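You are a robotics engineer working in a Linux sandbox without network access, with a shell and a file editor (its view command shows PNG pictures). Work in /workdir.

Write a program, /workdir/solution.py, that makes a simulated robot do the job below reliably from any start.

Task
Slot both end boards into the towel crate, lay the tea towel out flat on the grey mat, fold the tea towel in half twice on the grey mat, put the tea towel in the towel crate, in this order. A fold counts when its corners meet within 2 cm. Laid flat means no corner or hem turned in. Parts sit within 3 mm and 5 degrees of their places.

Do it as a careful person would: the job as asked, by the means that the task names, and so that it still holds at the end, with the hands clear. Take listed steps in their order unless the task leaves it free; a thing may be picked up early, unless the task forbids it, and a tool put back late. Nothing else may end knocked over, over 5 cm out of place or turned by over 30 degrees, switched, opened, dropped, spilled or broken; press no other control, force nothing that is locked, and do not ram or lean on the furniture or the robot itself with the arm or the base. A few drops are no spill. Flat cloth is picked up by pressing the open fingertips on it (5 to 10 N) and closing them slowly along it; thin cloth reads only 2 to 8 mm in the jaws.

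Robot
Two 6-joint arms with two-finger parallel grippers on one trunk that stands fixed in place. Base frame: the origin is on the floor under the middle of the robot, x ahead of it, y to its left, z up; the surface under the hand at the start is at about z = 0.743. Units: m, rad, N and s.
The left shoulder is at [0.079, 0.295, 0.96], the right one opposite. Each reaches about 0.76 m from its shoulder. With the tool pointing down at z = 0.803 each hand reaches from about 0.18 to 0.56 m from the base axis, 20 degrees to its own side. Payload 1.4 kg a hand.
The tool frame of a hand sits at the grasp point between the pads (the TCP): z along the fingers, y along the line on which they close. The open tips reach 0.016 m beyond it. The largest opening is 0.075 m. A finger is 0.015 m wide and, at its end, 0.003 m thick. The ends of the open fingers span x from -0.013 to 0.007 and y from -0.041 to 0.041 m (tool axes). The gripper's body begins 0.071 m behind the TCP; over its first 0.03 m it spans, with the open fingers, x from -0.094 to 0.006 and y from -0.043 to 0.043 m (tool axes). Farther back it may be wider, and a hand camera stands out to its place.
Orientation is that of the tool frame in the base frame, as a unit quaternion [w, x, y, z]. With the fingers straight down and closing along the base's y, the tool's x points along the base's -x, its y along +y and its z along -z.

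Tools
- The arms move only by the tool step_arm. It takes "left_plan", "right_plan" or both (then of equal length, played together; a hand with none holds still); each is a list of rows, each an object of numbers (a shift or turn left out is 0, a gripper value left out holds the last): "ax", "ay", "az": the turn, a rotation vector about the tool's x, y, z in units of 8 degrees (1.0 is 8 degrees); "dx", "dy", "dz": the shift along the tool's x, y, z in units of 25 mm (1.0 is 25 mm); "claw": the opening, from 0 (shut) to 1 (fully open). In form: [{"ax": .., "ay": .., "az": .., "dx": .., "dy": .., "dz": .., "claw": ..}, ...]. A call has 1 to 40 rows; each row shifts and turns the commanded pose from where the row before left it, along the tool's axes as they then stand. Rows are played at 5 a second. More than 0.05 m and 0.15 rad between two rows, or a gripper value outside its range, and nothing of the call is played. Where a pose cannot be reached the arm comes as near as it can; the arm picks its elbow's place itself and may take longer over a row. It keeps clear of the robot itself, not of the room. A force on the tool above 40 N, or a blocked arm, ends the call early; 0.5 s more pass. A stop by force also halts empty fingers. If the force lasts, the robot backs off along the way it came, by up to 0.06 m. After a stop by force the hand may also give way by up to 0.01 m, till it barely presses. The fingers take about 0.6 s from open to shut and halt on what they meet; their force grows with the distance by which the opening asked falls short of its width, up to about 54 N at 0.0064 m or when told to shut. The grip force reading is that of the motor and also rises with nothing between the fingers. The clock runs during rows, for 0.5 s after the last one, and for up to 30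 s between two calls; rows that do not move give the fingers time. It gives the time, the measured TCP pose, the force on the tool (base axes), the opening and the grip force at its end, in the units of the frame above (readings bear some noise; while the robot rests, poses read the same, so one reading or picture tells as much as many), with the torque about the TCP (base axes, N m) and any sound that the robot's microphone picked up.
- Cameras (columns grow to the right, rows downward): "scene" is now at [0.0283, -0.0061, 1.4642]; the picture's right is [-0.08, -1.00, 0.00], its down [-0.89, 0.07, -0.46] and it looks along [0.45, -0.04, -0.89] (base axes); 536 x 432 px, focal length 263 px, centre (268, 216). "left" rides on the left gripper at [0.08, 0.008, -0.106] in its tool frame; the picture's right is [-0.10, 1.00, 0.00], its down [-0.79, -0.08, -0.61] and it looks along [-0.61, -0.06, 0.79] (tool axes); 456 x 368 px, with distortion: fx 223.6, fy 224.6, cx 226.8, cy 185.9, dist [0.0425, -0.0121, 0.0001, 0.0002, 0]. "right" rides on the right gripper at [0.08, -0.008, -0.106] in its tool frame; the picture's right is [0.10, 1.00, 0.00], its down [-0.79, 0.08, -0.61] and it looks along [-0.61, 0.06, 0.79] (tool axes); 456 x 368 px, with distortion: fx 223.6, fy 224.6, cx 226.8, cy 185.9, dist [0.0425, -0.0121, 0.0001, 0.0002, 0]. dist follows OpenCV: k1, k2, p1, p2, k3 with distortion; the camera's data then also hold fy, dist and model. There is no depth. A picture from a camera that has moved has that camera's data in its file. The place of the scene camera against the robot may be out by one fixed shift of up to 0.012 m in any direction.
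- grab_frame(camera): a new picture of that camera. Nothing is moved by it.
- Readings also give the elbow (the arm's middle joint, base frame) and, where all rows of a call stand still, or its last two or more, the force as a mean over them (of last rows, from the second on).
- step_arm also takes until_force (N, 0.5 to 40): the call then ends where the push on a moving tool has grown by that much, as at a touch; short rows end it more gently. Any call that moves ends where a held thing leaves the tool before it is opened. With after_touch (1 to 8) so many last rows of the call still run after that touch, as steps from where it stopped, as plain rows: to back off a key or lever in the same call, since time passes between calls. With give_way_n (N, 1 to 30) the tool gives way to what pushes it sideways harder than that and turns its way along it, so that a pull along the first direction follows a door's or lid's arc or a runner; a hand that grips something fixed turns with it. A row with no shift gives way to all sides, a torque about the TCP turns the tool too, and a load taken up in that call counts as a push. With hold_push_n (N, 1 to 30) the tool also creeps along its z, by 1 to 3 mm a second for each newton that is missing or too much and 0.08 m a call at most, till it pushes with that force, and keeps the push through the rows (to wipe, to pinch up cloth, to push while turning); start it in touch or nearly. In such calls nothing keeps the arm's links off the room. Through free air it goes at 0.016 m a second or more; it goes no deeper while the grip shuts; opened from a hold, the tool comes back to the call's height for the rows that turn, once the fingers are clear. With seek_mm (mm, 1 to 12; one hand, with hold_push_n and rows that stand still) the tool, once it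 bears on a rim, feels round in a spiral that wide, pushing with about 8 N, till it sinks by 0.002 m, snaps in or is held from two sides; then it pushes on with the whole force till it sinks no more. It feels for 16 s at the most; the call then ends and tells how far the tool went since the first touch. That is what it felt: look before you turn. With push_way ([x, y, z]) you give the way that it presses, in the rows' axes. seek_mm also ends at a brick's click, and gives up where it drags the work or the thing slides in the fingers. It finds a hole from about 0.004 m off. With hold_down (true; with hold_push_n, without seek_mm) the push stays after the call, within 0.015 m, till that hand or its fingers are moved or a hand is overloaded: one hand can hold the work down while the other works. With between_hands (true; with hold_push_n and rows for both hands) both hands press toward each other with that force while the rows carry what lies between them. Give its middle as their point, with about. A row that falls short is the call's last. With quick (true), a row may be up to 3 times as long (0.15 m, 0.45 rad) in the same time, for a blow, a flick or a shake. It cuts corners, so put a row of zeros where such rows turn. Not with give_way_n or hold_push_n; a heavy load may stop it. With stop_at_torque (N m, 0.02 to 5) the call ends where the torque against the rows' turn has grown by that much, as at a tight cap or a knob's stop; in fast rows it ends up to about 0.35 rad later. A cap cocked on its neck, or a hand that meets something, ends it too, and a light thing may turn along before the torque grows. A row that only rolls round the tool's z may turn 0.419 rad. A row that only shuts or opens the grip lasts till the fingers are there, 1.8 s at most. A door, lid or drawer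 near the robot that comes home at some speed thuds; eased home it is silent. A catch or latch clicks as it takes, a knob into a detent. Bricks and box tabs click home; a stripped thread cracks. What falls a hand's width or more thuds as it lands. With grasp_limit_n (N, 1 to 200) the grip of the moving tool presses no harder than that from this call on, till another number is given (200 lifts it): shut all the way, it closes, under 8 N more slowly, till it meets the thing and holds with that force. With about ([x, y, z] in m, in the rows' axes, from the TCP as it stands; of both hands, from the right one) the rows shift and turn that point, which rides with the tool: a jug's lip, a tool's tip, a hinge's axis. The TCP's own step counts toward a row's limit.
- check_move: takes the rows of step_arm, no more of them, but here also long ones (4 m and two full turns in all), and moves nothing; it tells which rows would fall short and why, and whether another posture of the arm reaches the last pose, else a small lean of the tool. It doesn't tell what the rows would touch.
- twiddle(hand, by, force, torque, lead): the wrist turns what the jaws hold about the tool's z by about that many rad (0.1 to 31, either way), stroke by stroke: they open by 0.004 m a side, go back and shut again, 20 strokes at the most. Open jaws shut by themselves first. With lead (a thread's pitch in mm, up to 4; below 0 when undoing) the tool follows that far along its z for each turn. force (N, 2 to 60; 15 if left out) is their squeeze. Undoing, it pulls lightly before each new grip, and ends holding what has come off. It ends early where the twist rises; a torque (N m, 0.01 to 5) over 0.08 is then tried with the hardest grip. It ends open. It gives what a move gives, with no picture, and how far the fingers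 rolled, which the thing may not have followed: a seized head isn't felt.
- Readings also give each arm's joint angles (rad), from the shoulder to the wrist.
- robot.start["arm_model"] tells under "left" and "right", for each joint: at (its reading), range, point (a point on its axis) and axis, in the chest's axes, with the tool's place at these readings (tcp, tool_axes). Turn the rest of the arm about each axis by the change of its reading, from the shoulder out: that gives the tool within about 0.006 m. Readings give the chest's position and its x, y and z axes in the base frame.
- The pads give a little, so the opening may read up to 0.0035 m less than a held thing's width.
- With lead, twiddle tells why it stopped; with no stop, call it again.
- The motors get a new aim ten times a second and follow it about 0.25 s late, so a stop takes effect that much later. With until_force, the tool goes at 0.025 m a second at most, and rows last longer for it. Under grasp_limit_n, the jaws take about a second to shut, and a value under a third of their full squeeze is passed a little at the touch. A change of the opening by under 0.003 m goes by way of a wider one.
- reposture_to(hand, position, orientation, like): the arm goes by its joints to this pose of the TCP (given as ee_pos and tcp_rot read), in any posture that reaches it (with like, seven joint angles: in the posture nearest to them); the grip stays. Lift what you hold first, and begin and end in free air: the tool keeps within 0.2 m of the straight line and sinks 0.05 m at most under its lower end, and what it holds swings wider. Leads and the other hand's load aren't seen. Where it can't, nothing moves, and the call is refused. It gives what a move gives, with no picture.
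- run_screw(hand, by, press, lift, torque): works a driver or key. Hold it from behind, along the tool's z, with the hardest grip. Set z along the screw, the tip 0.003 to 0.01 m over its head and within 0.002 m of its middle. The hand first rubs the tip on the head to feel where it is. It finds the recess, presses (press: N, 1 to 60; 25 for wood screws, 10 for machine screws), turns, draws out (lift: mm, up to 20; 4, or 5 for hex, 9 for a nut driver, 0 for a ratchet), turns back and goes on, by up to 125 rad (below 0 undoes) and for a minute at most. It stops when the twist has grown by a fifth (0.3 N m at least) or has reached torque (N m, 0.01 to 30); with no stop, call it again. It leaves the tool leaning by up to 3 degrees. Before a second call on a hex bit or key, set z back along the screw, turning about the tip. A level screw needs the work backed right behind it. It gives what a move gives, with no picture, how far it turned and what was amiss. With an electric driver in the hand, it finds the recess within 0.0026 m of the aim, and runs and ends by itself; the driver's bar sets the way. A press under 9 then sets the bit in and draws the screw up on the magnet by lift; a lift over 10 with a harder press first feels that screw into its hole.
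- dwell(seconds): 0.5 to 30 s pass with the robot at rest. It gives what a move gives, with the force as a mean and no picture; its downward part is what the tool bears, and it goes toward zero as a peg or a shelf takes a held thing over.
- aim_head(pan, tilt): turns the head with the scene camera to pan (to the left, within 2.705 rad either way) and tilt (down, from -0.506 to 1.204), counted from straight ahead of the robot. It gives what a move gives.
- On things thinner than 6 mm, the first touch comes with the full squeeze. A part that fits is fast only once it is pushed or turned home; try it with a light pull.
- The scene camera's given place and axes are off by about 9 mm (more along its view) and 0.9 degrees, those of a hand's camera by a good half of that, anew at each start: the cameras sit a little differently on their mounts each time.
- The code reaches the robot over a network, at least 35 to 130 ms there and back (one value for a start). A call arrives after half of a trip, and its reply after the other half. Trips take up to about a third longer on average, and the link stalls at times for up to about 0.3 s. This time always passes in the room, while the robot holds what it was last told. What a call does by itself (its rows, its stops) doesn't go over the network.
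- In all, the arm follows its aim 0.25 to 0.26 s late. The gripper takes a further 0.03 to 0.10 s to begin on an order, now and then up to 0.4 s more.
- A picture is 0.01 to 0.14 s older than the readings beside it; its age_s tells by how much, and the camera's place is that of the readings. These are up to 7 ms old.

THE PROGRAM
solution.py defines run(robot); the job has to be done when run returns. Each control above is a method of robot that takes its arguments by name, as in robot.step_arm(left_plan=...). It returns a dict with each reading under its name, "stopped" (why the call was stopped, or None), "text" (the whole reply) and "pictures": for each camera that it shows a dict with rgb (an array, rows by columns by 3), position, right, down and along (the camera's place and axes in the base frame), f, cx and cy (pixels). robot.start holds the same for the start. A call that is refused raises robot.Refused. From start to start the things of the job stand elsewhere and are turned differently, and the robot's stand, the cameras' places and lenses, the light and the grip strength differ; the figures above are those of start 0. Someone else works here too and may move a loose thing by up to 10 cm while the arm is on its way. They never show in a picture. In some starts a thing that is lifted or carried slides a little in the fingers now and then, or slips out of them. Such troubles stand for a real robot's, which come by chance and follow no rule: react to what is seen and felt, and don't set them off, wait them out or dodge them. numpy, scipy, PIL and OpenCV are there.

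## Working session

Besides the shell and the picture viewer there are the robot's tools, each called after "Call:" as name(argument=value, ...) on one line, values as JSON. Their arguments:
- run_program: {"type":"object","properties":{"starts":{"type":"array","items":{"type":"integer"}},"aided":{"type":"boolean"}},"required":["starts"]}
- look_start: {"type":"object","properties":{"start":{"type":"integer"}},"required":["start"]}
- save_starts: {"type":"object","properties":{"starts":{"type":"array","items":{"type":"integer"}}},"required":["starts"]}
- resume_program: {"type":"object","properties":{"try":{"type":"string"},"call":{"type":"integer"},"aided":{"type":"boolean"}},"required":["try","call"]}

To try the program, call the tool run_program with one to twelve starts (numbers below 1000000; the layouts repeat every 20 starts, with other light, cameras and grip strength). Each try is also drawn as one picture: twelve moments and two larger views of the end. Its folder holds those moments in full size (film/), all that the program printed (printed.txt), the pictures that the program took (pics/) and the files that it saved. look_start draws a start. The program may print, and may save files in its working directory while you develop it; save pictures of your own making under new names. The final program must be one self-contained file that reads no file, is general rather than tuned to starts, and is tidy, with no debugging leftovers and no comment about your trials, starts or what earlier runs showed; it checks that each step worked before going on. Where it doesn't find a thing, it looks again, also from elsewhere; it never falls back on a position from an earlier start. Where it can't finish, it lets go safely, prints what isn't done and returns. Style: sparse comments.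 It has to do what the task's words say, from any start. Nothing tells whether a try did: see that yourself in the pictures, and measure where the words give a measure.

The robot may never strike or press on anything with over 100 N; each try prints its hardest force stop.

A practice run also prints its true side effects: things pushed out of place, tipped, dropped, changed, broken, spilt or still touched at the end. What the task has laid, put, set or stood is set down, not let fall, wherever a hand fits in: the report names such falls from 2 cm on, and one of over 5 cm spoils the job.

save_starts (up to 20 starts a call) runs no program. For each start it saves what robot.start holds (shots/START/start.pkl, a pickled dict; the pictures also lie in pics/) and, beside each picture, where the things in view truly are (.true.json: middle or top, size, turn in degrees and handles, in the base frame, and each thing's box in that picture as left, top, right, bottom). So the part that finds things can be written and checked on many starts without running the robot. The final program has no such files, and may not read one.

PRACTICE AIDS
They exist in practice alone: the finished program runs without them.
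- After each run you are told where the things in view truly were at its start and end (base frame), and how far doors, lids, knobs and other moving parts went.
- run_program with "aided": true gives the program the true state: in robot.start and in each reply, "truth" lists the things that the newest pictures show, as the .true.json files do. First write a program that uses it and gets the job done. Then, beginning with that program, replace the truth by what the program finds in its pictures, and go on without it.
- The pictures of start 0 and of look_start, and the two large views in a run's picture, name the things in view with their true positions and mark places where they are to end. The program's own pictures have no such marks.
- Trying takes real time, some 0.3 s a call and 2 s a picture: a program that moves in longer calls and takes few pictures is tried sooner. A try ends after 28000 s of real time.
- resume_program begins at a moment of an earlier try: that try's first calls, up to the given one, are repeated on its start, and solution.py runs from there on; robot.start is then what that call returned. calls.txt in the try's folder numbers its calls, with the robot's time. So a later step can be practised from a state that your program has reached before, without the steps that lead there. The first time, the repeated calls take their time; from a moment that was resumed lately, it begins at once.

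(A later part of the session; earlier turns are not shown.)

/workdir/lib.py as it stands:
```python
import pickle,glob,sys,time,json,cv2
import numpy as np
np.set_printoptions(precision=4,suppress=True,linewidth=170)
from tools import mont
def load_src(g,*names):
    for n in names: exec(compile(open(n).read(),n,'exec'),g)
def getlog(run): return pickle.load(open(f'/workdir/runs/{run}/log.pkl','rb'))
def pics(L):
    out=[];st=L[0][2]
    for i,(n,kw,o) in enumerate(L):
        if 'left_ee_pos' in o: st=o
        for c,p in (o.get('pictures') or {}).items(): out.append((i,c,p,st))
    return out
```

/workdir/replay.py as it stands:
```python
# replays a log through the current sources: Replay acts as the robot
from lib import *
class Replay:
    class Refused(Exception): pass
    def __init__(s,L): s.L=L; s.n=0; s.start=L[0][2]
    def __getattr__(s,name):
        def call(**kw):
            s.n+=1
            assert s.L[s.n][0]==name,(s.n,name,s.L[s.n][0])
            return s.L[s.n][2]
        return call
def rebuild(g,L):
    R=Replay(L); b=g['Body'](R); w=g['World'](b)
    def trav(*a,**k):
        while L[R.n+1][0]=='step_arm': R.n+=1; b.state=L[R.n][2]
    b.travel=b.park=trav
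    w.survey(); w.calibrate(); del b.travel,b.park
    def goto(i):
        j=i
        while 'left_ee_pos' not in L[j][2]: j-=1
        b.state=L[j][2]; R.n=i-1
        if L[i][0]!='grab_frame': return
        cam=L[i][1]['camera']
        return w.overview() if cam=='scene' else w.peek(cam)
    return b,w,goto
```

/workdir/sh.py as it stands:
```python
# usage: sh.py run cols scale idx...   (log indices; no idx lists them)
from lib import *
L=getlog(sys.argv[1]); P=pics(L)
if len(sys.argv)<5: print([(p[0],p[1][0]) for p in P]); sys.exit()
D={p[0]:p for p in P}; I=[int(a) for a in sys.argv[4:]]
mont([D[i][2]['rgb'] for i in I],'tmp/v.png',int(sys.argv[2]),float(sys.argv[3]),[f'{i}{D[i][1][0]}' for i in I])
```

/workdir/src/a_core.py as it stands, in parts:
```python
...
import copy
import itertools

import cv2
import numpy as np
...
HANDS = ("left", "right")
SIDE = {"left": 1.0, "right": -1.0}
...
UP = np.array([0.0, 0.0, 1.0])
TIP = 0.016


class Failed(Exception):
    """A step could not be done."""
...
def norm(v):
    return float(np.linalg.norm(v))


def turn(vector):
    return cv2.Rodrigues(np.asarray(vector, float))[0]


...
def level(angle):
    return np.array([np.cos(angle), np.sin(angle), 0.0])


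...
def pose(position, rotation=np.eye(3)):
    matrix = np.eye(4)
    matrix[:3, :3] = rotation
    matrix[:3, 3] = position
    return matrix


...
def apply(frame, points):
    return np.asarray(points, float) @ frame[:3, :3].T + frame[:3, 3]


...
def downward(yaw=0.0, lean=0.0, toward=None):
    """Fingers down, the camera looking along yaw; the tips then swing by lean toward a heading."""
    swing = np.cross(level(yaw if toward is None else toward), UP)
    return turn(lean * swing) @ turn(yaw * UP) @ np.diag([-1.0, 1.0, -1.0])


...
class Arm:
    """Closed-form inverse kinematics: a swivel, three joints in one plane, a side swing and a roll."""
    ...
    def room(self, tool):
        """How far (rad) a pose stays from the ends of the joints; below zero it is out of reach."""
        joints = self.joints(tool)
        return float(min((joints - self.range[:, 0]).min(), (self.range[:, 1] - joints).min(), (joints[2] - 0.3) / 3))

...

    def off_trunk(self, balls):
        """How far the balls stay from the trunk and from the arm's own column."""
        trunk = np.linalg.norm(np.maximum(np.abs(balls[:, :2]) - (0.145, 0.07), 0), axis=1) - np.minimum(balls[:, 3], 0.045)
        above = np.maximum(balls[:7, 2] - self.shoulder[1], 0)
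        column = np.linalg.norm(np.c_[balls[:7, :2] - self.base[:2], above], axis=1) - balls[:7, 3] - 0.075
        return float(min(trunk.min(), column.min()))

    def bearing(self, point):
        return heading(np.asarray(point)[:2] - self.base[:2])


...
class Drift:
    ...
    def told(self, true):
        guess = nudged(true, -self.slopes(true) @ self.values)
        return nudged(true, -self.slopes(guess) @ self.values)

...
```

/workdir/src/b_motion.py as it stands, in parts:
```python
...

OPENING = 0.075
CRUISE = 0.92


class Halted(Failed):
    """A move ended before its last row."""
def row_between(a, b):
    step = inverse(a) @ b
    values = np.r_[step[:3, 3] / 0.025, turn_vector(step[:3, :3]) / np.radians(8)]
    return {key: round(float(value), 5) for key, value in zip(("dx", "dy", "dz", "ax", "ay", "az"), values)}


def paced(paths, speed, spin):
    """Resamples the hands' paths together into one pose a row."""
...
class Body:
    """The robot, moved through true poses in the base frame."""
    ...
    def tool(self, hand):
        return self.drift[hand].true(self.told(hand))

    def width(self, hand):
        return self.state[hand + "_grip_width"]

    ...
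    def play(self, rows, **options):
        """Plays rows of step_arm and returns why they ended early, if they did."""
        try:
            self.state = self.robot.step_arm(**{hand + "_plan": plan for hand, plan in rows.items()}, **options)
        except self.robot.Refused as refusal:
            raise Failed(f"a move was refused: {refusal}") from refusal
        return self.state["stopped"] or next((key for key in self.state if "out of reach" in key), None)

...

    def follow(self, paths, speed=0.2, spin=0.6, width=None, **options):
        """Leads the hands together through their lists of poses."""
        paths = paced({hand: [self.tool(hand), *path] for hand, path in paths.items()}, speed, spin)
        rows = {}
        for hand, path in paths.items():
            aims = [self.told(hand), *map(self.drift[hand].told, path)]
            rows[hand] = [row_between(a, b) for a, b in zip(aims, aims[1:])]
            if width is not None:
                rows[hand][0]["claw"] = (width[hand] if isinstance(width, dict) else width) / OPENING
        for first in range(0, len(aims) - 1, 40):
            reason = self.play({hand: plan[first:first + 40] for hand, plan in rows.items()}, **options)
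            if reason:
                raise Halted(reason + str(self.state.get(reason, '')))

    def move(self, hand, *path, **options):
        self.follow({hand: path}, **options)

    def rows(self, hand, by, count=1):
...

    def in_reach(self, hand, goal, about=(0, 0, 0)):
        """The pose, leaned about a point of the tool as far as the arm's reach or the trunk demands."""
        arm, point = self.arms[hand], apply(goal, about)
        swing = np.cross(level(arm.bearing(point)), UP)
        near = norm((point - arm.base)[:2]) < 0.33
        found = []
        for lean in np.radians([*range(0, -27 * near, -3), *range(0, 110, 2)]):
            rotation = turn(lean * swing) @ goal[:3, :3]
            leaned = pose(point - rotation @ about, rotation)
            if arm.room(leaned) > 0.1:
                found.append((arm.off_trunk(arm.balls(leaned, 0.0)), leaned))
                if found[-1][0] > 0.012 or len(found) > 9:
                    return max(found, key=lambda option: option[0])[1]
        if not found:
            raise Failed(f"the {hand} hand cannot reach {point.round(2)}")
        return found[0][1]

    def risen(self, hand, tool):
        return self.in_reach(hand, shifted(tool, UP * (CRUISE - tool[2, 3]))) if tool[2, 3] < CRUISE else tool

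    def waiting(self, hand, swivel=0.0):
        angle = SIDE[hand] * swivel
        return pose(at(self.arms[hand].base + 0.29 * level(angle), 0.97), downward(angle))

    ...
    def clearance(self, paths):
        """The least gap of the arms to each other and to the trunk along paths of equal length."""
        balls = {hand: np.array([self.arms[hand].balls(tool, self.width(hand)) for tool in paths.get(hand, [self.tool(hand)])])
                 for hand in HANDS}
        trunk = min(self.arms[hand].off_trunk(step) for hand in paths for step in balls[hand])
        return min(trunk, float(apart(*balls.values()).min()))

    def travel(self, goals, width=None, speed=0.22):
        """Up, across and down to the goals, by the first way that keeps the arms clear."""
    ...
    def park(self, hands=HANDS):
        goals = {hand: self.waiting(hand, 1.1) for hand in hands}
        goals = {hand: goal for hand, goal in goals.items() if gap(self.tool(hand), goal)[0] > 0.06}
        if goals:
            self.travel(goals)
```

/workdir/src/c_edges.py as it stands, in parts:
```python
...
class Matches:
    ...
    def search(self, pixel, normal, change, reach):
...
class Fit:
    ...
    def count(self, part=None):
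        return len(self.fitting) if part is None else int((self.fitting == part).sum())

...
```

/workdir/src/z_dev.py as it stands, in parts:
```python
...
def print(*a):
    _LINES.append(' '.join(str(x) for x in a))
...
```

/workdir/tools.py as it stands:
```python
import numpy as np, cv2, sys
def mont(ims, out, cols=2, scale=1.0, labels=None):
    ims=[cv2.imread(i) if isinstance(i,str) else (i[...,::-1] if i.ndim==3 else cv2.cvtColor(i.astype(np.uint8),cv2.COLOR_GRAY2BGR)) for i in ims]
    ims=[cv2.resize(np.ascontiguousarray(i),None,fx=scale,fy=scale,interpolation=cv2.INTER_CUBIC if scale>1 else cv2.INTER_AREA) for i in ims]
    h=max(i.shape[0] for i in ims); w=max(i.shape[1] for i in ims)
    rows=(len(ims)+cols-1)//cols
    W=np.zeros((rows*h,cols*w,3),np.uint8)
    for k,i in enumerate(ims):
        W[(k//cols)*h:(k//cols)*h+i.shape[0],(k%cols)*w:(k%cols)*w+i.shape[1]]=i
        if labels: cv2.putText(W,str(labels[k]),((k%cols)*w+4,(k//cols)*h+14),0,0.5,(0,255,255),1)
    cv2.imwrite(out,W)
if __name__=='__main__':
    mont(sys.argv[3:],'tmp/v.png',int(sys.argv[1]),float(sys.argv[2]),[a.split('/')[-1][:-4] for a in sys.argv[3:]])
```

View /workdir/tmp/v.png

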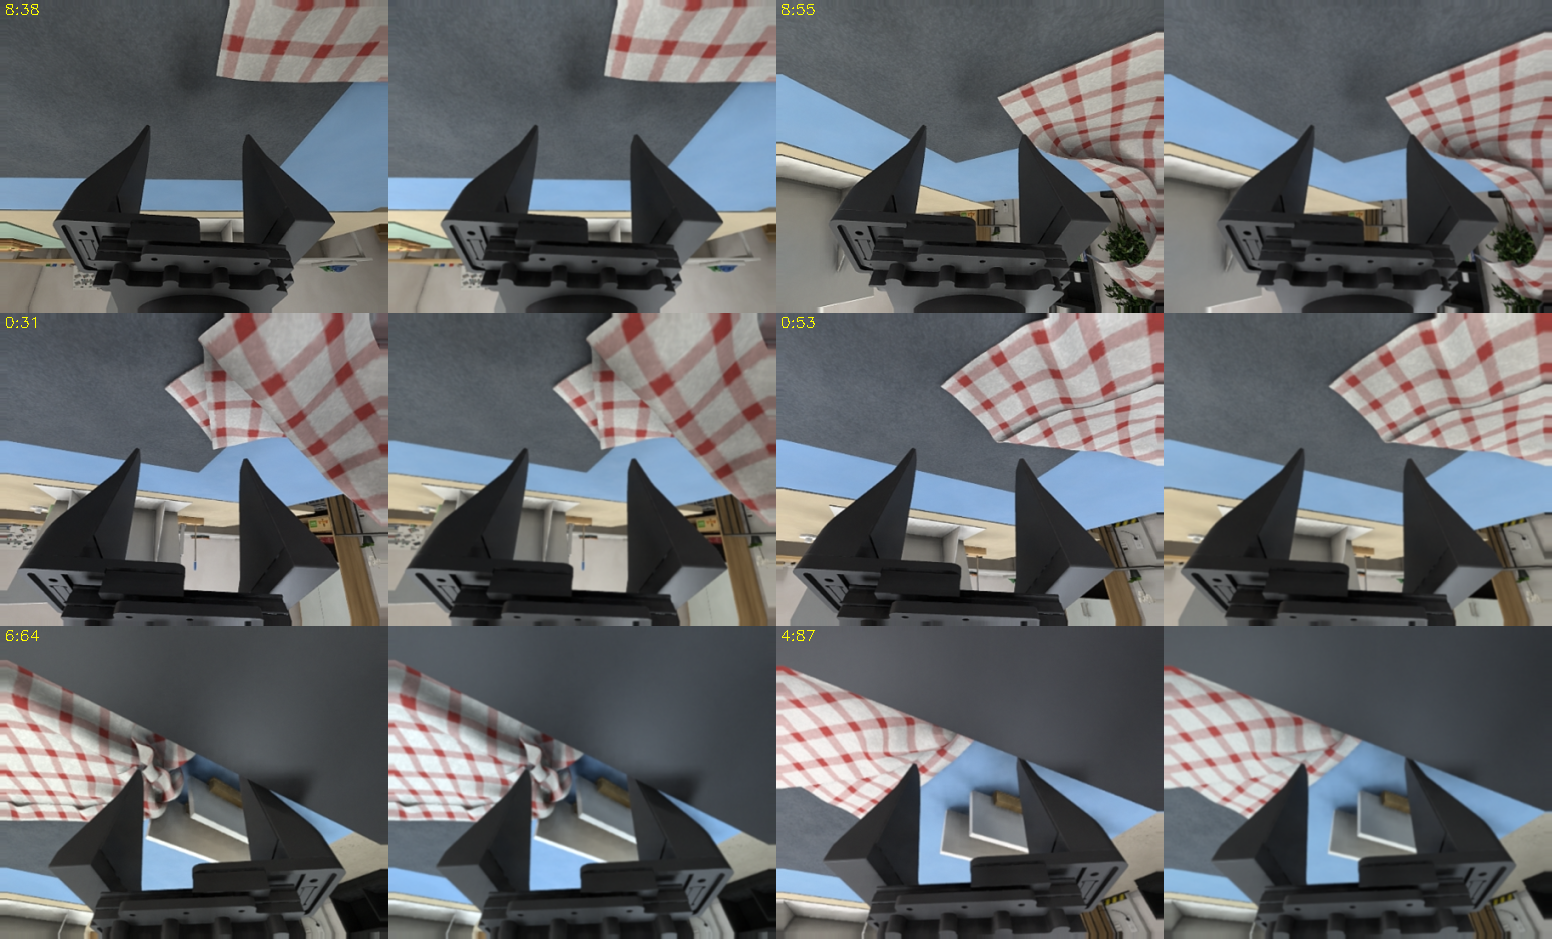

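```bash
cd /workdir && cat > tmp/x4.py <<'E'

def run(robot):
    b=Body(robot); b.park(); out=[]
    for h,ys in (('left',(.3,.22,.14,.06,-.02)),('right',(-.28,-.2,-.07,.06,.14))):
        b.travel({h:b.waiting(h)},width=.04)
        A=b.arms[h]
        for y in ys:
          for yaw in (-135,-90,-45,0,45,90):
            for lean,z in ((0,.755),(-15,.755),(15,.755),(0,.8)):
                T=[pose((x,y,z),downward(np.radians(yaw)*SIDE[h],np.radians(lean),A.bearing((x,y)))) for x in np.arange(.36,.17,-.006)]
                T=[t for t in T if A.room(t)>0.03]
                if len(T)<8: continue
                P=[b.told(h)]+T
                o=robot.check_move(**{h+'_plan':[row_between(p,q) for p,q in zip(P,P[1:])]})
                out.append((h,y,yaw,lean,z,T,o['text']))
        b.park([h])
    _pickle.dump(out,open('cm.pkl','wb'))
E
./mk tmp/x4.py
```

```text
(no output)
```

Call:
run_program(starts=[1], aided=true)

```text
start 1: the program ran to its end; ended at 27 s after 215 calls; force stops 0; side effects: none; picture: runs/014_start1/film.png
truly, at the start (base frame, m): end board middle [0.223, 0.329, 0.778], turned -82.0 degrees; end board middle [0.273, 0.336, 0.778], turned -82.0 degrees; tea towel middle [0.498, 0.309, 0.759], its own corners [[0.451, 0.386, 0.741], [0.403, 0.274, 0.741], [0.595, 0.3, 0.741], [0.554, 0.376, 0.741]], 24% lying open; grey mat top [0.445, -0.07, 0.743], turned -90.0 degrees; towel crate top [0.405, -0.465, 0.748], turned -90.0 degrees; board rest middle [0.248, 0.332, 0.75], turned -82.0 degrees
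truly, at the end (base frame, m): end board middle [0.223, 0.329, 0.778], turned -82.0 degrees; end board middle [0.273, 0.336, 0.778], turned -82.0 degrees; tea towel middle [0.498, 0.309, 0.759], its own corners [[0.451, 0.386, 0.741], [0.403, 0.274, 0.741], [0.595, 0.3, 0.741], [0.554, 0.376, 0.741]], 24% lying open; grey mat top [0.445, -0.07, 0.743], turned -90.0 degrees; towel crate top [0.405, -0.465, 0.748], turned -90.0 degrees; board rest middle [0.248, 0.332, 0.75], turned -82.0 degrees; towel crate middle [0.405, -0.465, 0.77], turned -90.0 degrees
wall 69 cpu 3
```

```bash
cd /workdir; cat > tmp/t9.py <<'E'
from lib import *
import re
D=pickle.load(open('runs/014_start1/cm.pkl','rb')); print(D[3][-1][:700]); print(D[30][-1][:700])
E
./py tmp/t9.py
```

```text
left hand would fall short: row 27, 28, 29, 30, 31, 32 (row 27: the arm would meet the robot's body; short by 0.006 m and 0.0 rad; no clear posture reaches the last pose from here)
left hand would fall short: row 18, 19, 20, 21, 22, 23, 24, 25, 26, 27, 28, 29, 30, 31, 32 (row 18: the arm would meet the robot's body; short by 0.004 m and 0.0 rad; no clear posture reaches the last pose from here)
```

```bash
cd /workdir && cat > tmp/t9.py <<'E'
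from lib import *
import re,collections
D=pickle.load(open('runs/014_start1/cm.pkl','rb')); tab=collections.defaultdict(dict)
for h,y,yaw,lean,z,T,txt in D:
    m=re.search(r'\(row (\d+): ([^;]*)',txt)
    tab[h,y,lean,z][yaw]='  -  ' if not m else '%3d%s'%(T[int(m[1])-1][0,3]*1000,'  ' if 'body' in m[2] else '? ')
for k,v in tab.items(): print('%-26s'%(k,),*[v.get(y,'  .  ') for y in (-135,-90,-45,0,45,90)])
E
./py tmp/t9.py; cat tmp/cm.py | head -40
```

```text
('left', 0.3, 0, 0.755)      .   203   191   197   191   203  
('left', 0.3, -15, 0.755)    .   185   179     -   179   185  
('left', 0.3, 15, 0.755)     .   221   257   287   269   221  
('left', 0.3, 0, 0.8)        .   203   191   209   191   203  
('left', 0.22, 0, 0.755)   251   203   191   191   191   203  
('left', 0.22, -15, 0.755) 239   191   179     -   179   185  
('left', 0.22, 15, 0.755)  269   221   257   287   269     -  
('left', 0.22, 0, 0.8)     251   203   191     -   191   203  
('left', 0.14, 0, 0.755)   251   203   191   197   215     -  
('left', 0.14, -15, 0.755) 239   197   185     -   209     -  
('left', 0.14, 15, 0.755)  269   215   251   281   263     -  
('left', 0.14, 0, 0.8)     251   203   191     -   191     -  
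('left', 0.06, 0, 0.755)   251   203   203   245   221     .  
('left', 0.06, -15, 0.755) 245   197   185     -   215     .  
('left', 0.06, 15, 0.755)  263   215   245   281   251     .  
('left', 0.06, 0, 0.8)     251   203   191     -   191     .  
('left', -0.02, 0, 0.755)  251   203   215   245   227     .  
('left', -0.02, -15, 0.755) 245   197   191     -   221     .  
('left', -0.02, 15, 0.755) 263   209   245   275   245     .  
('left', -0.02, 0, 0.8)    251   203   191     -   191     .  
('right', -0.28, 0, 0.755) 239   203   191   197   191   203  
('right', -0.28, 0, 0.8)   239   203   191   209   191   203  
('right', -0.28, -15, 0.755)   .   185   179     -   179   185  
('right', -0.28, 15, 0.755)   .   221   257   287   269     -  
('right', -0.2, 0, 0.755)  251   203   191   185   191   203  
('right', -0.2, -15, 0.755) 239   191   185     -   179     -  
('right', -0.2, 15, 0.755) 269   221   257   287   263   221  
('right', -0.2, 0, 0.8)    251   203   191     -   191   203  
('right', -0.07, 0, 0.755) 251   203   191     -   191     .  
('right', -0.07, -15, 0.755) 245   197   185     -   209     .  
('right', -0.07, 15, 0.755) 263   215   245   281   245     .  
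('right', -0.07, 0, 0.8)   251   203   191     -   191     .  
('right', 0.06, 0, 0.755)  251   203   191     -   191     .  
('right', 0.06, -15, 0.755) 245   197   185     -   221     .  
('right', 0.06, 15, 0.755) 263   209   239   269   197     .  
('right', 0.06, 0, 0.8)    251   203   191     -   191     .  
('right', 0.14, 0, 0.755)  251   203   191     -   191     .  
('right', 0.14, 15, 0.755) 263   209   239   263   197     .  
('right', 0.14, 0, 0.8)    251   203   191     -   191     .  
('right', 0.14, -15, 0.755)   .     .     .     .   221     .  
from lib import *
import re,collections
load_src(globals(),'src/a_core.py')
d=pickle.load(open('shots/0/start.pkl','rb'))
A={h:Arm(d['arm_model'][h],pose([0,0,.96])) for h in HANDS}
print(A['left'].points,A['left'].wrist,A['left'].links,A['left'].range)
def chain(a,q):
    f=np.eye(4); P=[]
    for p,ax,an in zip(a.points,a.axes,q-a.rest):
        P.append(apply(f,p)); s=turn(ax*an); f=f@pose(p-s@p,s)
    return np.array(P),f@a.tool
D=sum([pickle.load(open(f'runs/008_start{s}/cm.pkl','rb')) for s in (0,6)],[])
S=[];BD=[]
for Q,t in D:
    m=[(int(r),w,h) for h,r,w in re.findall(r'(left|right) hand would[^(]*\(row (\d+): the arm would meet the (\w+)',t)]
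    r,w,h=min(m) if m else (41,'',None)
    if len(Q)==2:
        if w=='other': S.append((1,[chain(A[h],Q[h][r]) for h in HANDS]))
        for k in (r-2,r-6): S.append((0,[chain(A[h],Q[h][max(k,0)]) for h in HANDS]))
    if w=='robot': BD.append((1,h,*chain(A[h],Q[h][r]),Q[h][r]))
    for hh in Q: BD.append((0,hh,*chain(A[hh],Q[hh][max(r-2,0)]),Q[hh][max(r-2,0)]))
pickle.dump((S,BD),open('tmp/cm.pkl','wb'))
y=np.array([s[0] for s in S]); P=np.array([[c[0] for c in s[1]] for s in S]); T=np.array([[c[1] for c in s[1]] for s in S])
x0=np.array([[0,.039,.005,.012],[-.015,.04,-.03,.02],[-.04,.03,-.06,.03],[-.044,0.0,-.1,.05],[-.044,0,-.18,.045],[.08,0,-.11,.035],[.03,0,-.11,.025]])
def dist(x):
    g=x[:28].reshape(7,4); loc=np.r_[g[:,:3],g[:,:3]*[1,-1,1]]; r=np.r_[g[:,3],g[:,3]]
    W=np.einsum('nhij,kj->nhki',T[...,:3,:3],loc)+T[:,:,None,:3,3]
    s=np.linspace(0,1,7)[:,None]; F=P[:,:,3][:,:,None]*(1-s)+P[:,:,2][:,:,None]*s
    W=np.concatenate([W,F],2); r=np.r_[r,x[28],[x[29]]*6]
    return (np.linalg.norm(W[:,0,:,None]-W[:,1,None],axis=-1)-r[:,None]-r).reshape(len(W),-1).min(1)
x0=np.r_[x0.ravel(),.045,.04]
f=lambda x:np.r_[np.maximum(dist(x)*(2*y-1),0)/.003,(x-x0)/.01]
x=optimize.least_squares(f,x0,x_scale=.01,loss='soft_l1').x
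print(x[:28].reshape(7,4),x[28:]); e=dist(x); print(np.percentile(e[y==1],[0,10,50,90,98,100]),np.percentile(e[y==0],[0,2,10,50]))
for b in [b for b in BD if b[0]][:40]: print(b[1][0],b[3][:3,3].round(2),apply(b[3],[.08,0,-.11]).round(2),b[4].round(1))
```

View /workdir/runs/013_start1/film.png

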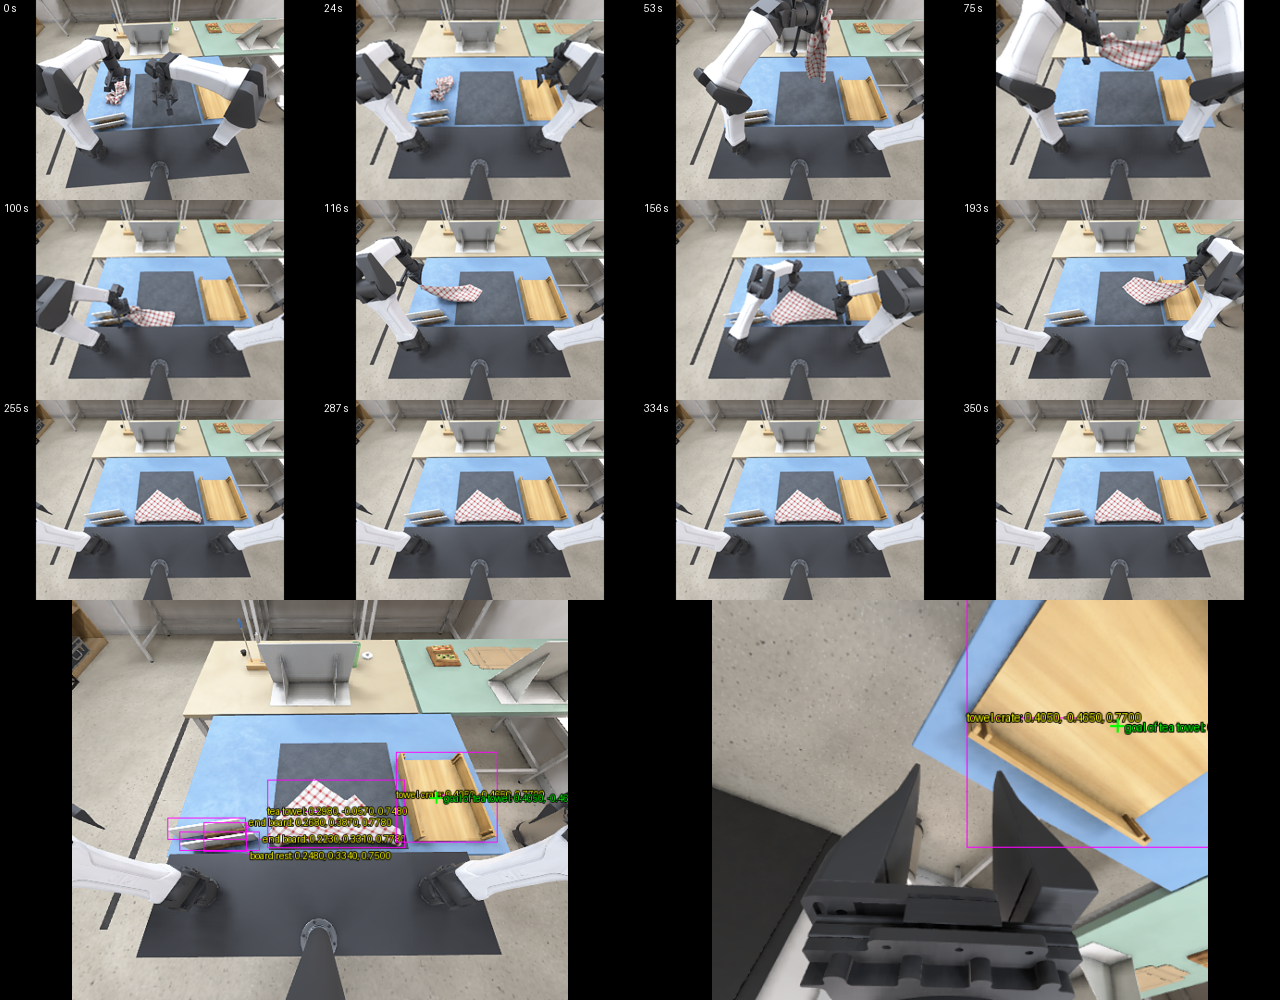

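```bash
cd /workdir && grep free runs/009_start*/out.txt | cut -c1-200; ./py sh.py 009_start13 | tail -c 520; cat > tmp/t10.py <<'E'
from replay import *
load_src(globals(),'src/a_core.py','src/b_motion.py','src/c_edges.py','src/d_world.py')
L=getlog('009_start13'); b,w,goto=rebuild(globals(),L)
pickle.dump(dict(frames=w.frames,head=w.head,mount=w.mount,drift={h:(d.values,d.doubt) for h,d in b.drift.items()}),open('runs/009_start13/cal.pkl','wb'))
P=pics(L); P=[p for p in P if p[0]>=82]
mont([p[2]['rgb'][0:300,28:428] if p[1]!='scene' else p[2]['rgb'][70:370,70:470] for p in P],'tmp/v.png',6,.66,[f'{p[0]}{p[1][0]}' for p in P])
E
./py tmp/t10.py
```

```text
runs/009_start13/out.txt:[82 116s] free [[339, -193, 745], [380, 63, 749], [554, 39, 746], [529, -268, 745]] 0.64
runs/009_start7/out.txt:[68 105s] free [[501, -134, 751], [360, 116, 744], [485, -66, 744], [367, -329, 759]] 0.51
[(0, 's'), (0, 'r'), (0, 'l'), (3, 's'), (5, 'l'), (6, 'r'), (8, 'l'), (9, 'r'), (11, 'l'), (12, 'r'), (14, 'l'), (15, 'r'), (17, 'l'), (18, 'r'), (20, 'l'), (21, 'r'), (23, 'l'), (24, 'r'), (26, 'l'), (33, 'l'), (35, 's'), (37, 's'), (39, 'r'), (44, 'r'), (48, 's'), (50, 's'), (54, 's'), (56, 'r'), (63, 'r'), (65, 'r'), (72, 'r'), (76, 's'), (78, 's'), (82, 's'), (84, 'l'), (85, 'r'), (92, 'l'), (93, 'r'), (109, 's'), (111, 's')]
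```

View /workdir/tmp/v.png

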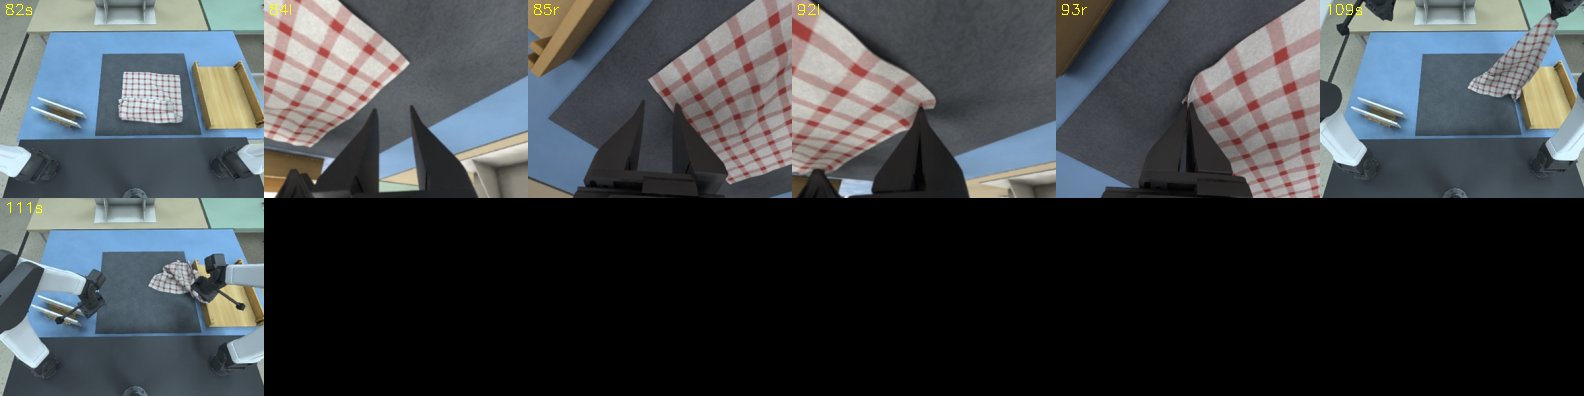

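```bash
cd /workdir && cat > ed.py <<'E'
def sub(path,old,new,count=1):
    s=open(path).read()
    assert s.count(old)>=1,(path,old[:60])
    assert count!=1 or s.count(old)==1,(path,'many',old[:60])
    open(path,'w').write(s.replace(old,new))
def cut(path,start,end,new):
    s=open(path).read(); i=s.index(start); j=len(s) if end is None else s.index(end,i+1)
    open(path,'w').write(s[:i]+new+s[j:])
E
cat > tmp/p.py <<'E'
from ed import *
cut('src/a_core.py','    def off_trunk(self, balls):','    def bearing','''    def off_trunk(self, tool, width):
        """How far the arm stays from the robot's mast, its platform and the arm's own column."""
        balls = self.balls(tool, width)
        mast = np.linalg.norm(np.maximum(np.abs(balls[:, :2]) - (0.145, 0.07), 0), axis=1) - np.minimum(balls[:, 3], 0.045)
        above = np.maximum(balls[:7, 2] - self.shoulder[1], 0)
        column = np.linalg.norm(np.c_[balls[:7, :2] - self.base[:2], above], axis=1) - balls[:7, 3] - 0.075
        fingers = apply(tool, [(x, side * (width / 2 + 0.027), TIP) for x in (-0.094, 0.007) for side in (-1, 1)])
        balls = np.vstack([balls[2:], np.c_[fingers, np.zeros(4)]])
        beyond = balls[:, [0, 2]] - PLATFORM
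        platform = np.linalg.norm(np.maximum(beyond, 0), axis=1) + np.minimum(beyond.max(1), 0) - balls[:, 3]
        return float(min(mast.min(), column.min(), platform.min()))

''')
sub('src/a_core.py','TIP = 0.016\n','TIP = 0.016\nPLATFORM = np.array([0.156, 0.83])\n')
cut('src/b_motion.py','    def follow(','    def move(','''    def follow(self, paths, speed=0.2, spin=0.6, width=None, **options):
        """Leads the hands together through their lists of poses."""
        paths = paced({hand: [self.tool(hand), *path] for hand, path in paths.items()}, speed, spin)
        aims = {hand: [self.drift[hand].told(tool) for tool in path] for hand, path in paths.items()}
        while any(aims.values()):
            rows = {hand: [row_between(a, b) for a, b in zip([self.told(hand), *path], path[:40])] for hand, path in aims.items()}
            for hand, plan in rows.items():
                if width is not None:
                    plan[0]["claw"] = (width[hand] if isinstance(width, dict) else width) / OPENING
            holding = [hand for hand in HANDS if self.width(hand) > EMPTY]
            reason = self.play(rows, **options)
            if reason and ("left the tool" not in reason or any(self.width(hand) < EMPTY for hand in holding)):
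                raise Halted(reason + str(self.state.get(reason, '')))
            played = int(re.search(r"\\d+", reason + " 40")[0]) if reason else 40
            aims = {hand: path[max(played, 1):] for hand, path in aims.items()}

''')
sub('src/a_core.py','import itertools\n','import itertools\nimport re\n')
sub('src/b_motion.py','OPENING = 0.075\n','OPENING = 0.075\nEMPTY = 0.0008\n')
cut('src/b_motion.py','    def in_reach(','    def risen','''    def room(self, hand, tool):
        return self.arms[hand].room(self.drift[hand].told(tool))

    def off_trunk(self, hand, tool, width=0.0):
        return self.arms[hand].off_trunk(self.drift[hand].told(tool), width)

    def in_reach(self, hand, goal, about=(0, 0, 0)):
        """The pose, leaned about a point of the tool as far as the arm's reach or the trunk demands."""
        arm, point = self.arms[hand], apply(goal, about)
        swing = np.cross(level(arm.bearing(point)), UP)
        found = []
        for lean in np.radians([*range(0, -27 * int(point[0] < 0.35), -3), *range(0, 110, 2)]):
            rotation = turn(lean * swing) @ goal[:3, :3]
            leaned = pose(point - rotation @ about, rotation)
            if arm.room(leaned) > 0 and self.room(hand, leaned) > 0.08:
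                found.append((self.off_trunk(hand, leaned, self.width(hand)), leaned))
                if found[-1][0] > 0.01 or len(found) > 9:
                    break
        if not found:
            raise Failed(f"the {hand} hand cannot reach {point.round(2)}")
        return max(found, key=lambda option: option[0])[1]

''')
sub('src/b_motion.py','trunk = min(self.arms[hand].off_trunk(step) for hand in paths for step in balls[hand])','trunk = min(self.off_trunk(hand, tool, self.width(hand)) for hand, path in paths.items() for tool in path)')
E
python3 -c "import sys;sys.path.insert(0,'.');exec(open('tmp/p.py').read())"
cat > tmp/t9.py <<'E'
from lib import *
import re,collections
load_src(globals(),'src/a_core.py')
d=pickle.load(open('shots/0/start.pkl','rb')); A={h:Arm(d['arm_model'][h],pose([0,0,.96])) for h in HANDS}
D=pickle.load(open('runs/014_start1/cm.pkl','rb')); E=[]
for h,y,yaw,lean,z,T,txt in D:
    m=re.search(r'\(row (\d+): ([^;]*)',txt)
    if m:
        e=A[h].off_trunk(T[int(m[1])-1],.04); E.append(e)
        if e>.004: print(h,y,yaw,lean,z,round(e,3))
print(np.percentile(E,[0,10,50,90,100]))
a=A['right']
for x in (.24,.57):
  for lean in (15,20,25,30):
    for dy in (-.02,0,.03):
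        print(x,lean,dy,[round(a.room(pose((x+dx,-.465+dy,z),downward(np.pi/2,np.radians(lean),-np.pi/2))),2) for dx in (0,.02) for z in (.8,.87,.9)], [round(a.room(pose((x+dx,-.465+dy,z),downward(-np.pi/2,np.radians(lean),-np.pi/2))),2) for dx in (0,.02) for z in (.8,.87,.9)])
# did anything move by itself?
for s in range(10):
    L=getlog(f'013_start{s}'); print(s,[ (i,np.round(t['centre'],2).tolist()) for i,(n,kw,o) in enumerate(L[:32]) for t in o.get('truth',[]) if t['name']=='tea towel' and norm(np.array(t['centre'])[:2]-(.498,.309))>.02][:2])
E
./py tmp/t9.py; cat shots/1/pics/*scene.true.json | tr -d ' \n' | cut -c1-1500
```

```text
left 0.22 -135 15 0.755 0.008
left 0.22 45 15 0.755 0.006
left 0.14 -135 15 0.755 0.011
left 0.14 0 0 0.755 0.008
left 0.14 45 15 0.755 0.009
left 0.06 -135 15 0.755 0.004
left 0.06 -45 0 0.755 0.008
right -0.2 -135 15 0.755 0.009
right -0.2 45 15 0.755 0.004
right -0.07 -135 15 0.755 0.007
[-0.054  -0.0359 -0.0107  0.001   0.0108]
0.24 15 -0.02 [-0.03, -0.03, -0.03, 0.01, 0.01, 0.01] [0.64, 0.66, 0.63, 0.69, 0.64, 0.61]
0.24 15 0 [0.06, 0.06, 0.06, 0.1, 0.1, 0.1] [0.58, 0.67, 0.64, 0.65, 0.65, 0.63]
0.24 15 0.03 [0.21, 0.21, 0.21, 0.24, 0.24, 0.24] [0.51, 0.67, 0.66, 0.58, 0.67, 0.65]
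0.24 20 -0.02 [0.02, 0.02, 0.02, 0.06, 0.06, 0.06] [0.57, 0.68, 0.65, 0.64, 0.66, 0.63]
0.24 20 0 [0.11, 0.11, 0.11, 0.15, 0.15, 0.15] [0.53, 0.68, 0.66, 0.59, 0.67, 0.64]
0.24 20 0.03 [0.28, 0.28, 0.28, 0.3, 0.3, 0.3] [0.47, 0.63, 0.68, 0.54, 0.69, 0.66]
0.24 25 -0.02 [0.06, 0.06, 0.06, 0.1, 0.1, 0.1] [0.52, 0.67, 0.67, 0.58, 0.68, 0.65]
0.24 25 0 [0.16, 0.16, 0.16, 0.2, 0.2, 0.2] [0.47, 0.63, 0.68, 0.54, 0.69, 0.66]
0.24 25 0.03 [0.32, 0.34, 0.34, 0.35, 0.35, 0.35] [0.42, 0.59, 0.68, 0.5, 0.65, 0.67]
0.24 30 -0.02 [0.1, 0.1, 0.1, 0.14, 0.14, 0.14] [0.46, 0.61, 0.68, 0.53, 0.68, 0.66]
0.24 30 0 [0.22, 0.22, 0.22, 0.24, 0.24, 0.24] [0.42, 0.58, 0.67, 0.5, 0.65, 0.67]
0.24 30 0.03 [0.31, 0.4, 0.4, 0.39, 0.41, 0.41] [0.38, 0.55, 0.64, 0.46, 0.62, 0.68]
0.57 15 -0.02 [0.15, 0.05, -0.04, -0.0, -0.0, -0.03] [-0.0, -0.0, -0.03, -0.0, -0.0, -0.02]
0.57 15 0 [0.16, 0.08, -0.05, -0.0, -0.0, -0.04] [-0.0, -0.0, -0.04, -0.0, -0.0, -0.03]
0.57 15 0.03 [0.17, 0.1, -0.07, 0.04, -0.0, -0.06] [0.09, -0.0, -0.06, -0.0, -0.0, -0.05]
0.57 20 -0.02 [0.17, 0.1, -0.02, 0.01, -0.0, -0.01] [0.0, -0.0, -0.01, -0.0, -0.0, -0.0]
0.57 20 0 [0.18, 0.11, 0.02, 0.04, -0.0, -0.02] [0.07, -0.0, -0.02, -0.0, -0.0, -0.01]
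0.57 20 0.03 [0.18, 0.12, 0.03, 0.06, -0.0, -0.04] [0.12, -0.0, -0.04, -0.0, -0.0, -0.04]
0.57 25 -0.02 [0.18, 0.13, 0.07, 0.06, -0.0, -0.0] [0.09, -0.0, -0.0, -0.0, -0.0, -0.0]
0.57 25 0 [0.19, 0.13, 0.08, 0.07, -0.0, -0.0] [0.12, -0.0, -0.0, -0.0, -0.0, -0.0]
0.57 25 0.03 [0.19, 0.13, 0.08, 0.07, -0.0, -0.03] [0.14, -0.0, -0.03, -0.0, -0.0, -0.02]
0.57 30 -0.02 [0.19, 0.15, 0.1, 0.08, -0.0, -0.0] [0.13, -0.0, -0.0, -0.0, -0.0, -0.0]
0.57 30 0 [0.2, 0.15, 0.11, 0.09, -0.0, -0.0] [0.14, -0.0, -0.0, -0.0, -0.0, -0.0]
0.57 30 0.03 [0.19, 0.15, 0.1, 0.08, -0.0, -0.02] [0.16, 0.06, -0.02, -0.0, -0.0, -0.01]
0 [(26, [0.54, -0.1, 1.1]), (27, [0.54, -0.1, 1.11])]
1 []
2 []
3 []
4 [(28, [0.5, -0.12, 0.98]), (29, [0.5, -0.1, 0.98])]
5 []
6 []
7 [(29, [0.52, -0.09, 0.98]), (30, [0.52, -0.09, 0.98])]
8 []
9 []
{"time_s":0.0,"things":[{"name":"endboard","centre":[0.223,0.329,0.778],"size":[0.234,0.008,0.066],"yaw":-82.0,"tilt":0,"foot_top_z":[0.745,0.811],"box":[117,258,197,281]},{"name":"endboard","centre":[0.273,0.336,0.778],"size":[0.234,0.008,0.066],"yaw":-82.0,"tilt":0,"foot_top_z":[0.745,0.811],"box":[111,243,196,266]},{"name":"teatowel","centre":[0.498,0.309,0.759],"corners":[[0.407,0.394,0.744],[0.403,0.274,0.741],[0.64,0.245,0.745],[0.616,0.364,0.744]],"top_z":0.798,"own_corners":[[0.451,0.386,0.741],[0.403,0.274,0.741],[0.595,0.3,0.741],[0.554,0.376,0.741]],"lies_open":0.24,"box":[150,170,203,227]},{"name":"greymat","top":[0.445,-0.07,0.743],"size":[0.49,0.49],"yaw":-90.0},{"name":"towelcrate","top":[0.405,-0.465,0.748],"size":[0.228,0.302],"yaw":-90.0},{"name":"boardrest","centre":[0.248,0.332,0.75],"size":[0.14,0.08,0.02],"yaw":-82.0,"tilt":0,"foot_top_z":[0.74,0.76],"box":[135,254,183,282]}]}
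```

```bash
cd /workdir && cat > tmp/t11.py <<'E'
from lib import *
load_src(globals(),'src/a_core.py','src/b_motion.py')
class R: pass
k=0
for s in range(10):
    L=getlog(f'013_start{s}'); r=R(); r.start=L[0][2]; b=Body(r); c=0
    for i,(n,kw,o) in enumerate(L):
        if 'left_ee_pos' not in o: continue
        T0={h:b.told(h) for h in HANDS}; b.state=o
        for h in HANDS:
            p=kw.get(h+'_plan')
            if p and len(p)==1 and 'dx' in p[0]:
                d=T0[h][:3,:3]@np.array([p[0][k] for k in('dx','dy','dz')])*25
                if norm(d)<8 and c<5: c+=1; print(s,i,h[0],T0[h][:2,3].round(2),d.round(1),((b.told(h)-T0[h])[:3,3]*1000).round(1),o[h+'_wrist_force'])
E
./py tmp/t11.py
```

```text
0 40 l [0.36 0.32] [ 1.9  1.1 -0.4] [ 0.6  1.5 -1.8] [-1.5, -0.8, -0.2]
0 41 l [0.36 0.32] [ 1.3 -0.4  1.4] [ 1.  -0.6 -0.2] [0.6, 0.5, 0.8]
0 57 r [ 0.51 -0.01] [-1.8 -2.1  3.9] [-2.8 -2.5 -3.1] [2.1, 2.3, -1.1]
0 71 l [0.39 0.43] [ 0.6  1.9 -0.7] [-1.6  0.9 -2.5] [-1.2, 0.4, 1.2]
0 72 l [0.39 0.43] [2.2 1.  1.8] [4.4 2.1 2.8] [-2.1, -0.5, 0.8]
1 39 r [0.43 0.08] [-0.  -1.4 -4.3] [-0.7 -1.8 -8.1] [-3.9, -3.5, -0.6]
1 40 r [0.43 0.07] [0.7 0.4 3.8] [2.7 0.9 3.9] [7.2, 8.4, -1.6]
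1 41 r [0.44 0.07] [-2.  -0.5 -0.1] [-5.6 -3.2 -7.4] [3.4, 3.0, -0.2]
1 62 l [0.25 0.23] [-1.9  0.9 -0.3] [-1.4  0.7 -1.5] [0.2, -0.5, 1.5]
1 93 l [0.47 0.05] [ 0.3  1.5 -1. ] [-0.3  0.7 -1.6] [-0.4, -0.4, 0.6]
2 39 r [0.5  0.11] [-2.3  1.5 -6.2] [-1.8  0.3 -6.4] [1.7, 3.9, 0.2]
2 75 r [ 0.26 -0.09] [ 0.9 -0.4 -1.5] [ 0.4  0.  -2. ] [1.0, 0.5, 2.1]
2 87 l [ 0.46 -0.13] [-1.2  2.3 -2. ] [-1.8  2.  -4.2] [1.9, -1.6, 0.4]
2 88 l [ 0.45 -0.12] [0.6 0.3 2.2] [0.6 0.8 0.2] [-0.2, -0.3, -0.3]
2 89 l [ 0.45 -0.12] [ 0.  -0.5  2. ] [0.1 0.4 0.4] [-1.5, 1.2, -0.2]
3 30 l [0.39 0.32] [-1.8 -4.9 -0.7] [ 0.2 -1.1  0.1] [1.3, 3.2, 9.0]
3 31 l [0.39 0.32] [-2.  -3.8 -0.8] [-0.3 -0.4 -0.1] [1.6, 2.4, 10.7]
3 32 l [0.39 0.32] [-1.7 -3.4 -0.7] [ 0.  -0.3  0.3] [1.1, 3.6, 9.6]
3 42 r [ 0.5  -0.02] [-3.4 -0.6 -2.5] [-3.6 -0.9 -4.4] [-8.8, -5.7, 0.8]
3 43 r [ 0.49 -0.02] [0.2 0.3 1.9] [0.1 0.1 0.2] [-4.9, -3.9, 0.1]
4 24 l [0.39 0.38] [ 0.5  2.1 -1.3] [-0.9  1.2 -2.4] [-1.4, -0.2, 1.1]
4 25 l [0.39 0.38] [1.4 0.9 1.1] [ 1.6  0.4 -0.1] [0.0, 0.8, 2.1]
4 37 r [0.46 0.01] [-1.   2.3 -0.5] [-1.   2.9 -1.5] [-3.6, -2.1, -0.6]
4 58 r [0.49 0.  ] [-0.5 -1.3 -3.5] [-1.2 -0.7 -5. ] [-0.6, 0.1, 0.4]
4 59 r [0.49 0.  ] [ 0.7 -0.6  1.5] [ 0.4 -2.1 -1.5] [-4.2, -1.5, 1.1]
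5 39 r [0.51 0.09] [-3.1 -0.7 -2.2] [-3.  -1.4 -4.4] [2.2, 2.4, 0.0]
5 40 r [0.5  0.09] [-0.1  0.7  2.2] [-1.3  0.5 -0.6] [-8.9, -8.7, 0.1]
5 41 r [0.5  0.09] [1.2 0.2 2.8] [ 1.8 -0.5 -0.2] [-0.8, -1.2, -0.3]
5 63 l [0.27 0.24] [0.4 1.8 0.1] [0.3 0.3 0. ] [-1.8, -4.2, 13.6]
5 90 l [0.45 0.07] [-1.6 -0.4 -3. ] [-2.3 -0.4 -4.3] [-0.6, 0.9, 1.2]
6 30 l [0.41 0.31] [ 1.5  0.4 -0.8] [ 0.1  0.7 -2.1] [0.2, -0.5, 0.2]
6 31 l [0.41 0.31] [ 1.4 -0.3  1.3] [ 1.3 -0.9  0.9] [-3.5, 0.1, 1.3]
6 41 r [0.48 0.11] [-0.8  2.7  1. ] [1.8 2.7 2.4] [-2.7, -1.9, -1.6]
6 42 r [0.49 0.11] [-2.6  0.  -1.4] [-4.3  0.1 -5.7] [8.6, 8.9, -1.2]
6 43 r [0.48 0.11] [ 1.7 -0.1  4.3] [0.4 0.2 2.4] [9.3, 10.3, -1.6]
7 24 l [0.39 0.39] [ 3.8 -1.5  0.7] [ 2.1 -0.2 -0.4] [1.6, 0.4, 0.3]
7 25 l [0.39 0.39] [ 1.7 -1.3  1.1] [2.3 0.4 0. ] [-0.4, 0.9, 1.0]
7 26 l [0.4  0.39] [-0.6 -1.7  1.1] [-2.1 -1.  -0.5] [2.2, 0.9, 0.0]
7 38 r [0.55 0.02] [-1.   1.5  0.5] [-1.8  1.4 -2.7] [-1.4, -2.6, 0.8]
7 39 r [0.55 0.02] [0.8 0.1 3.2] [-0.1 -0.9 -1.6] [-7.2, -4.8, 0.5]
8 30 l [0.41 0.31] [ 1.6 -0.6  1.1] [ 0.9 -1.3  0.8] [-5.5, 0.5, 1.3]
8 116 l [0.24 0.07] [-0.3 -0.2  1.8] [-0.7  1.7 -0.2] [-3.8, 1.1, -0.2]
8 117 l [0.24 0.07] [ 0.4 -1.9  2. ] [ 1.4 -1.6  1.5] [2.9, -4.1, -2.3]
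9 86 l [ 0.43 -0.19] [-1.5  2.3 -2.8] [-0.7  2.3 -5.2] [1.2, -1.5, 0.1]
9 87 l [ 0.43 -0.18] [-0.8 -0.   2.4] [-0.5  1.6 -0.2] [5.9, -9.1, -1.5]
9 88 l [ 0.43 -0.18] [-0.3 -1.6  2.6] [-0.1 -2.2  5.7] [-1.2, 2.1, -0.5]
9 109 r [ 0.24 -0.32] [3.4 1.2 0.9] [-0.2  0.4  0. ] [-2.5, -2.2, 1.2]
9 110 r [ 0.24 -0.32] [3.6 0.8 0.9] [ 0.7 -0.3  0.1] [1.2, -1.8, -0.1]
```

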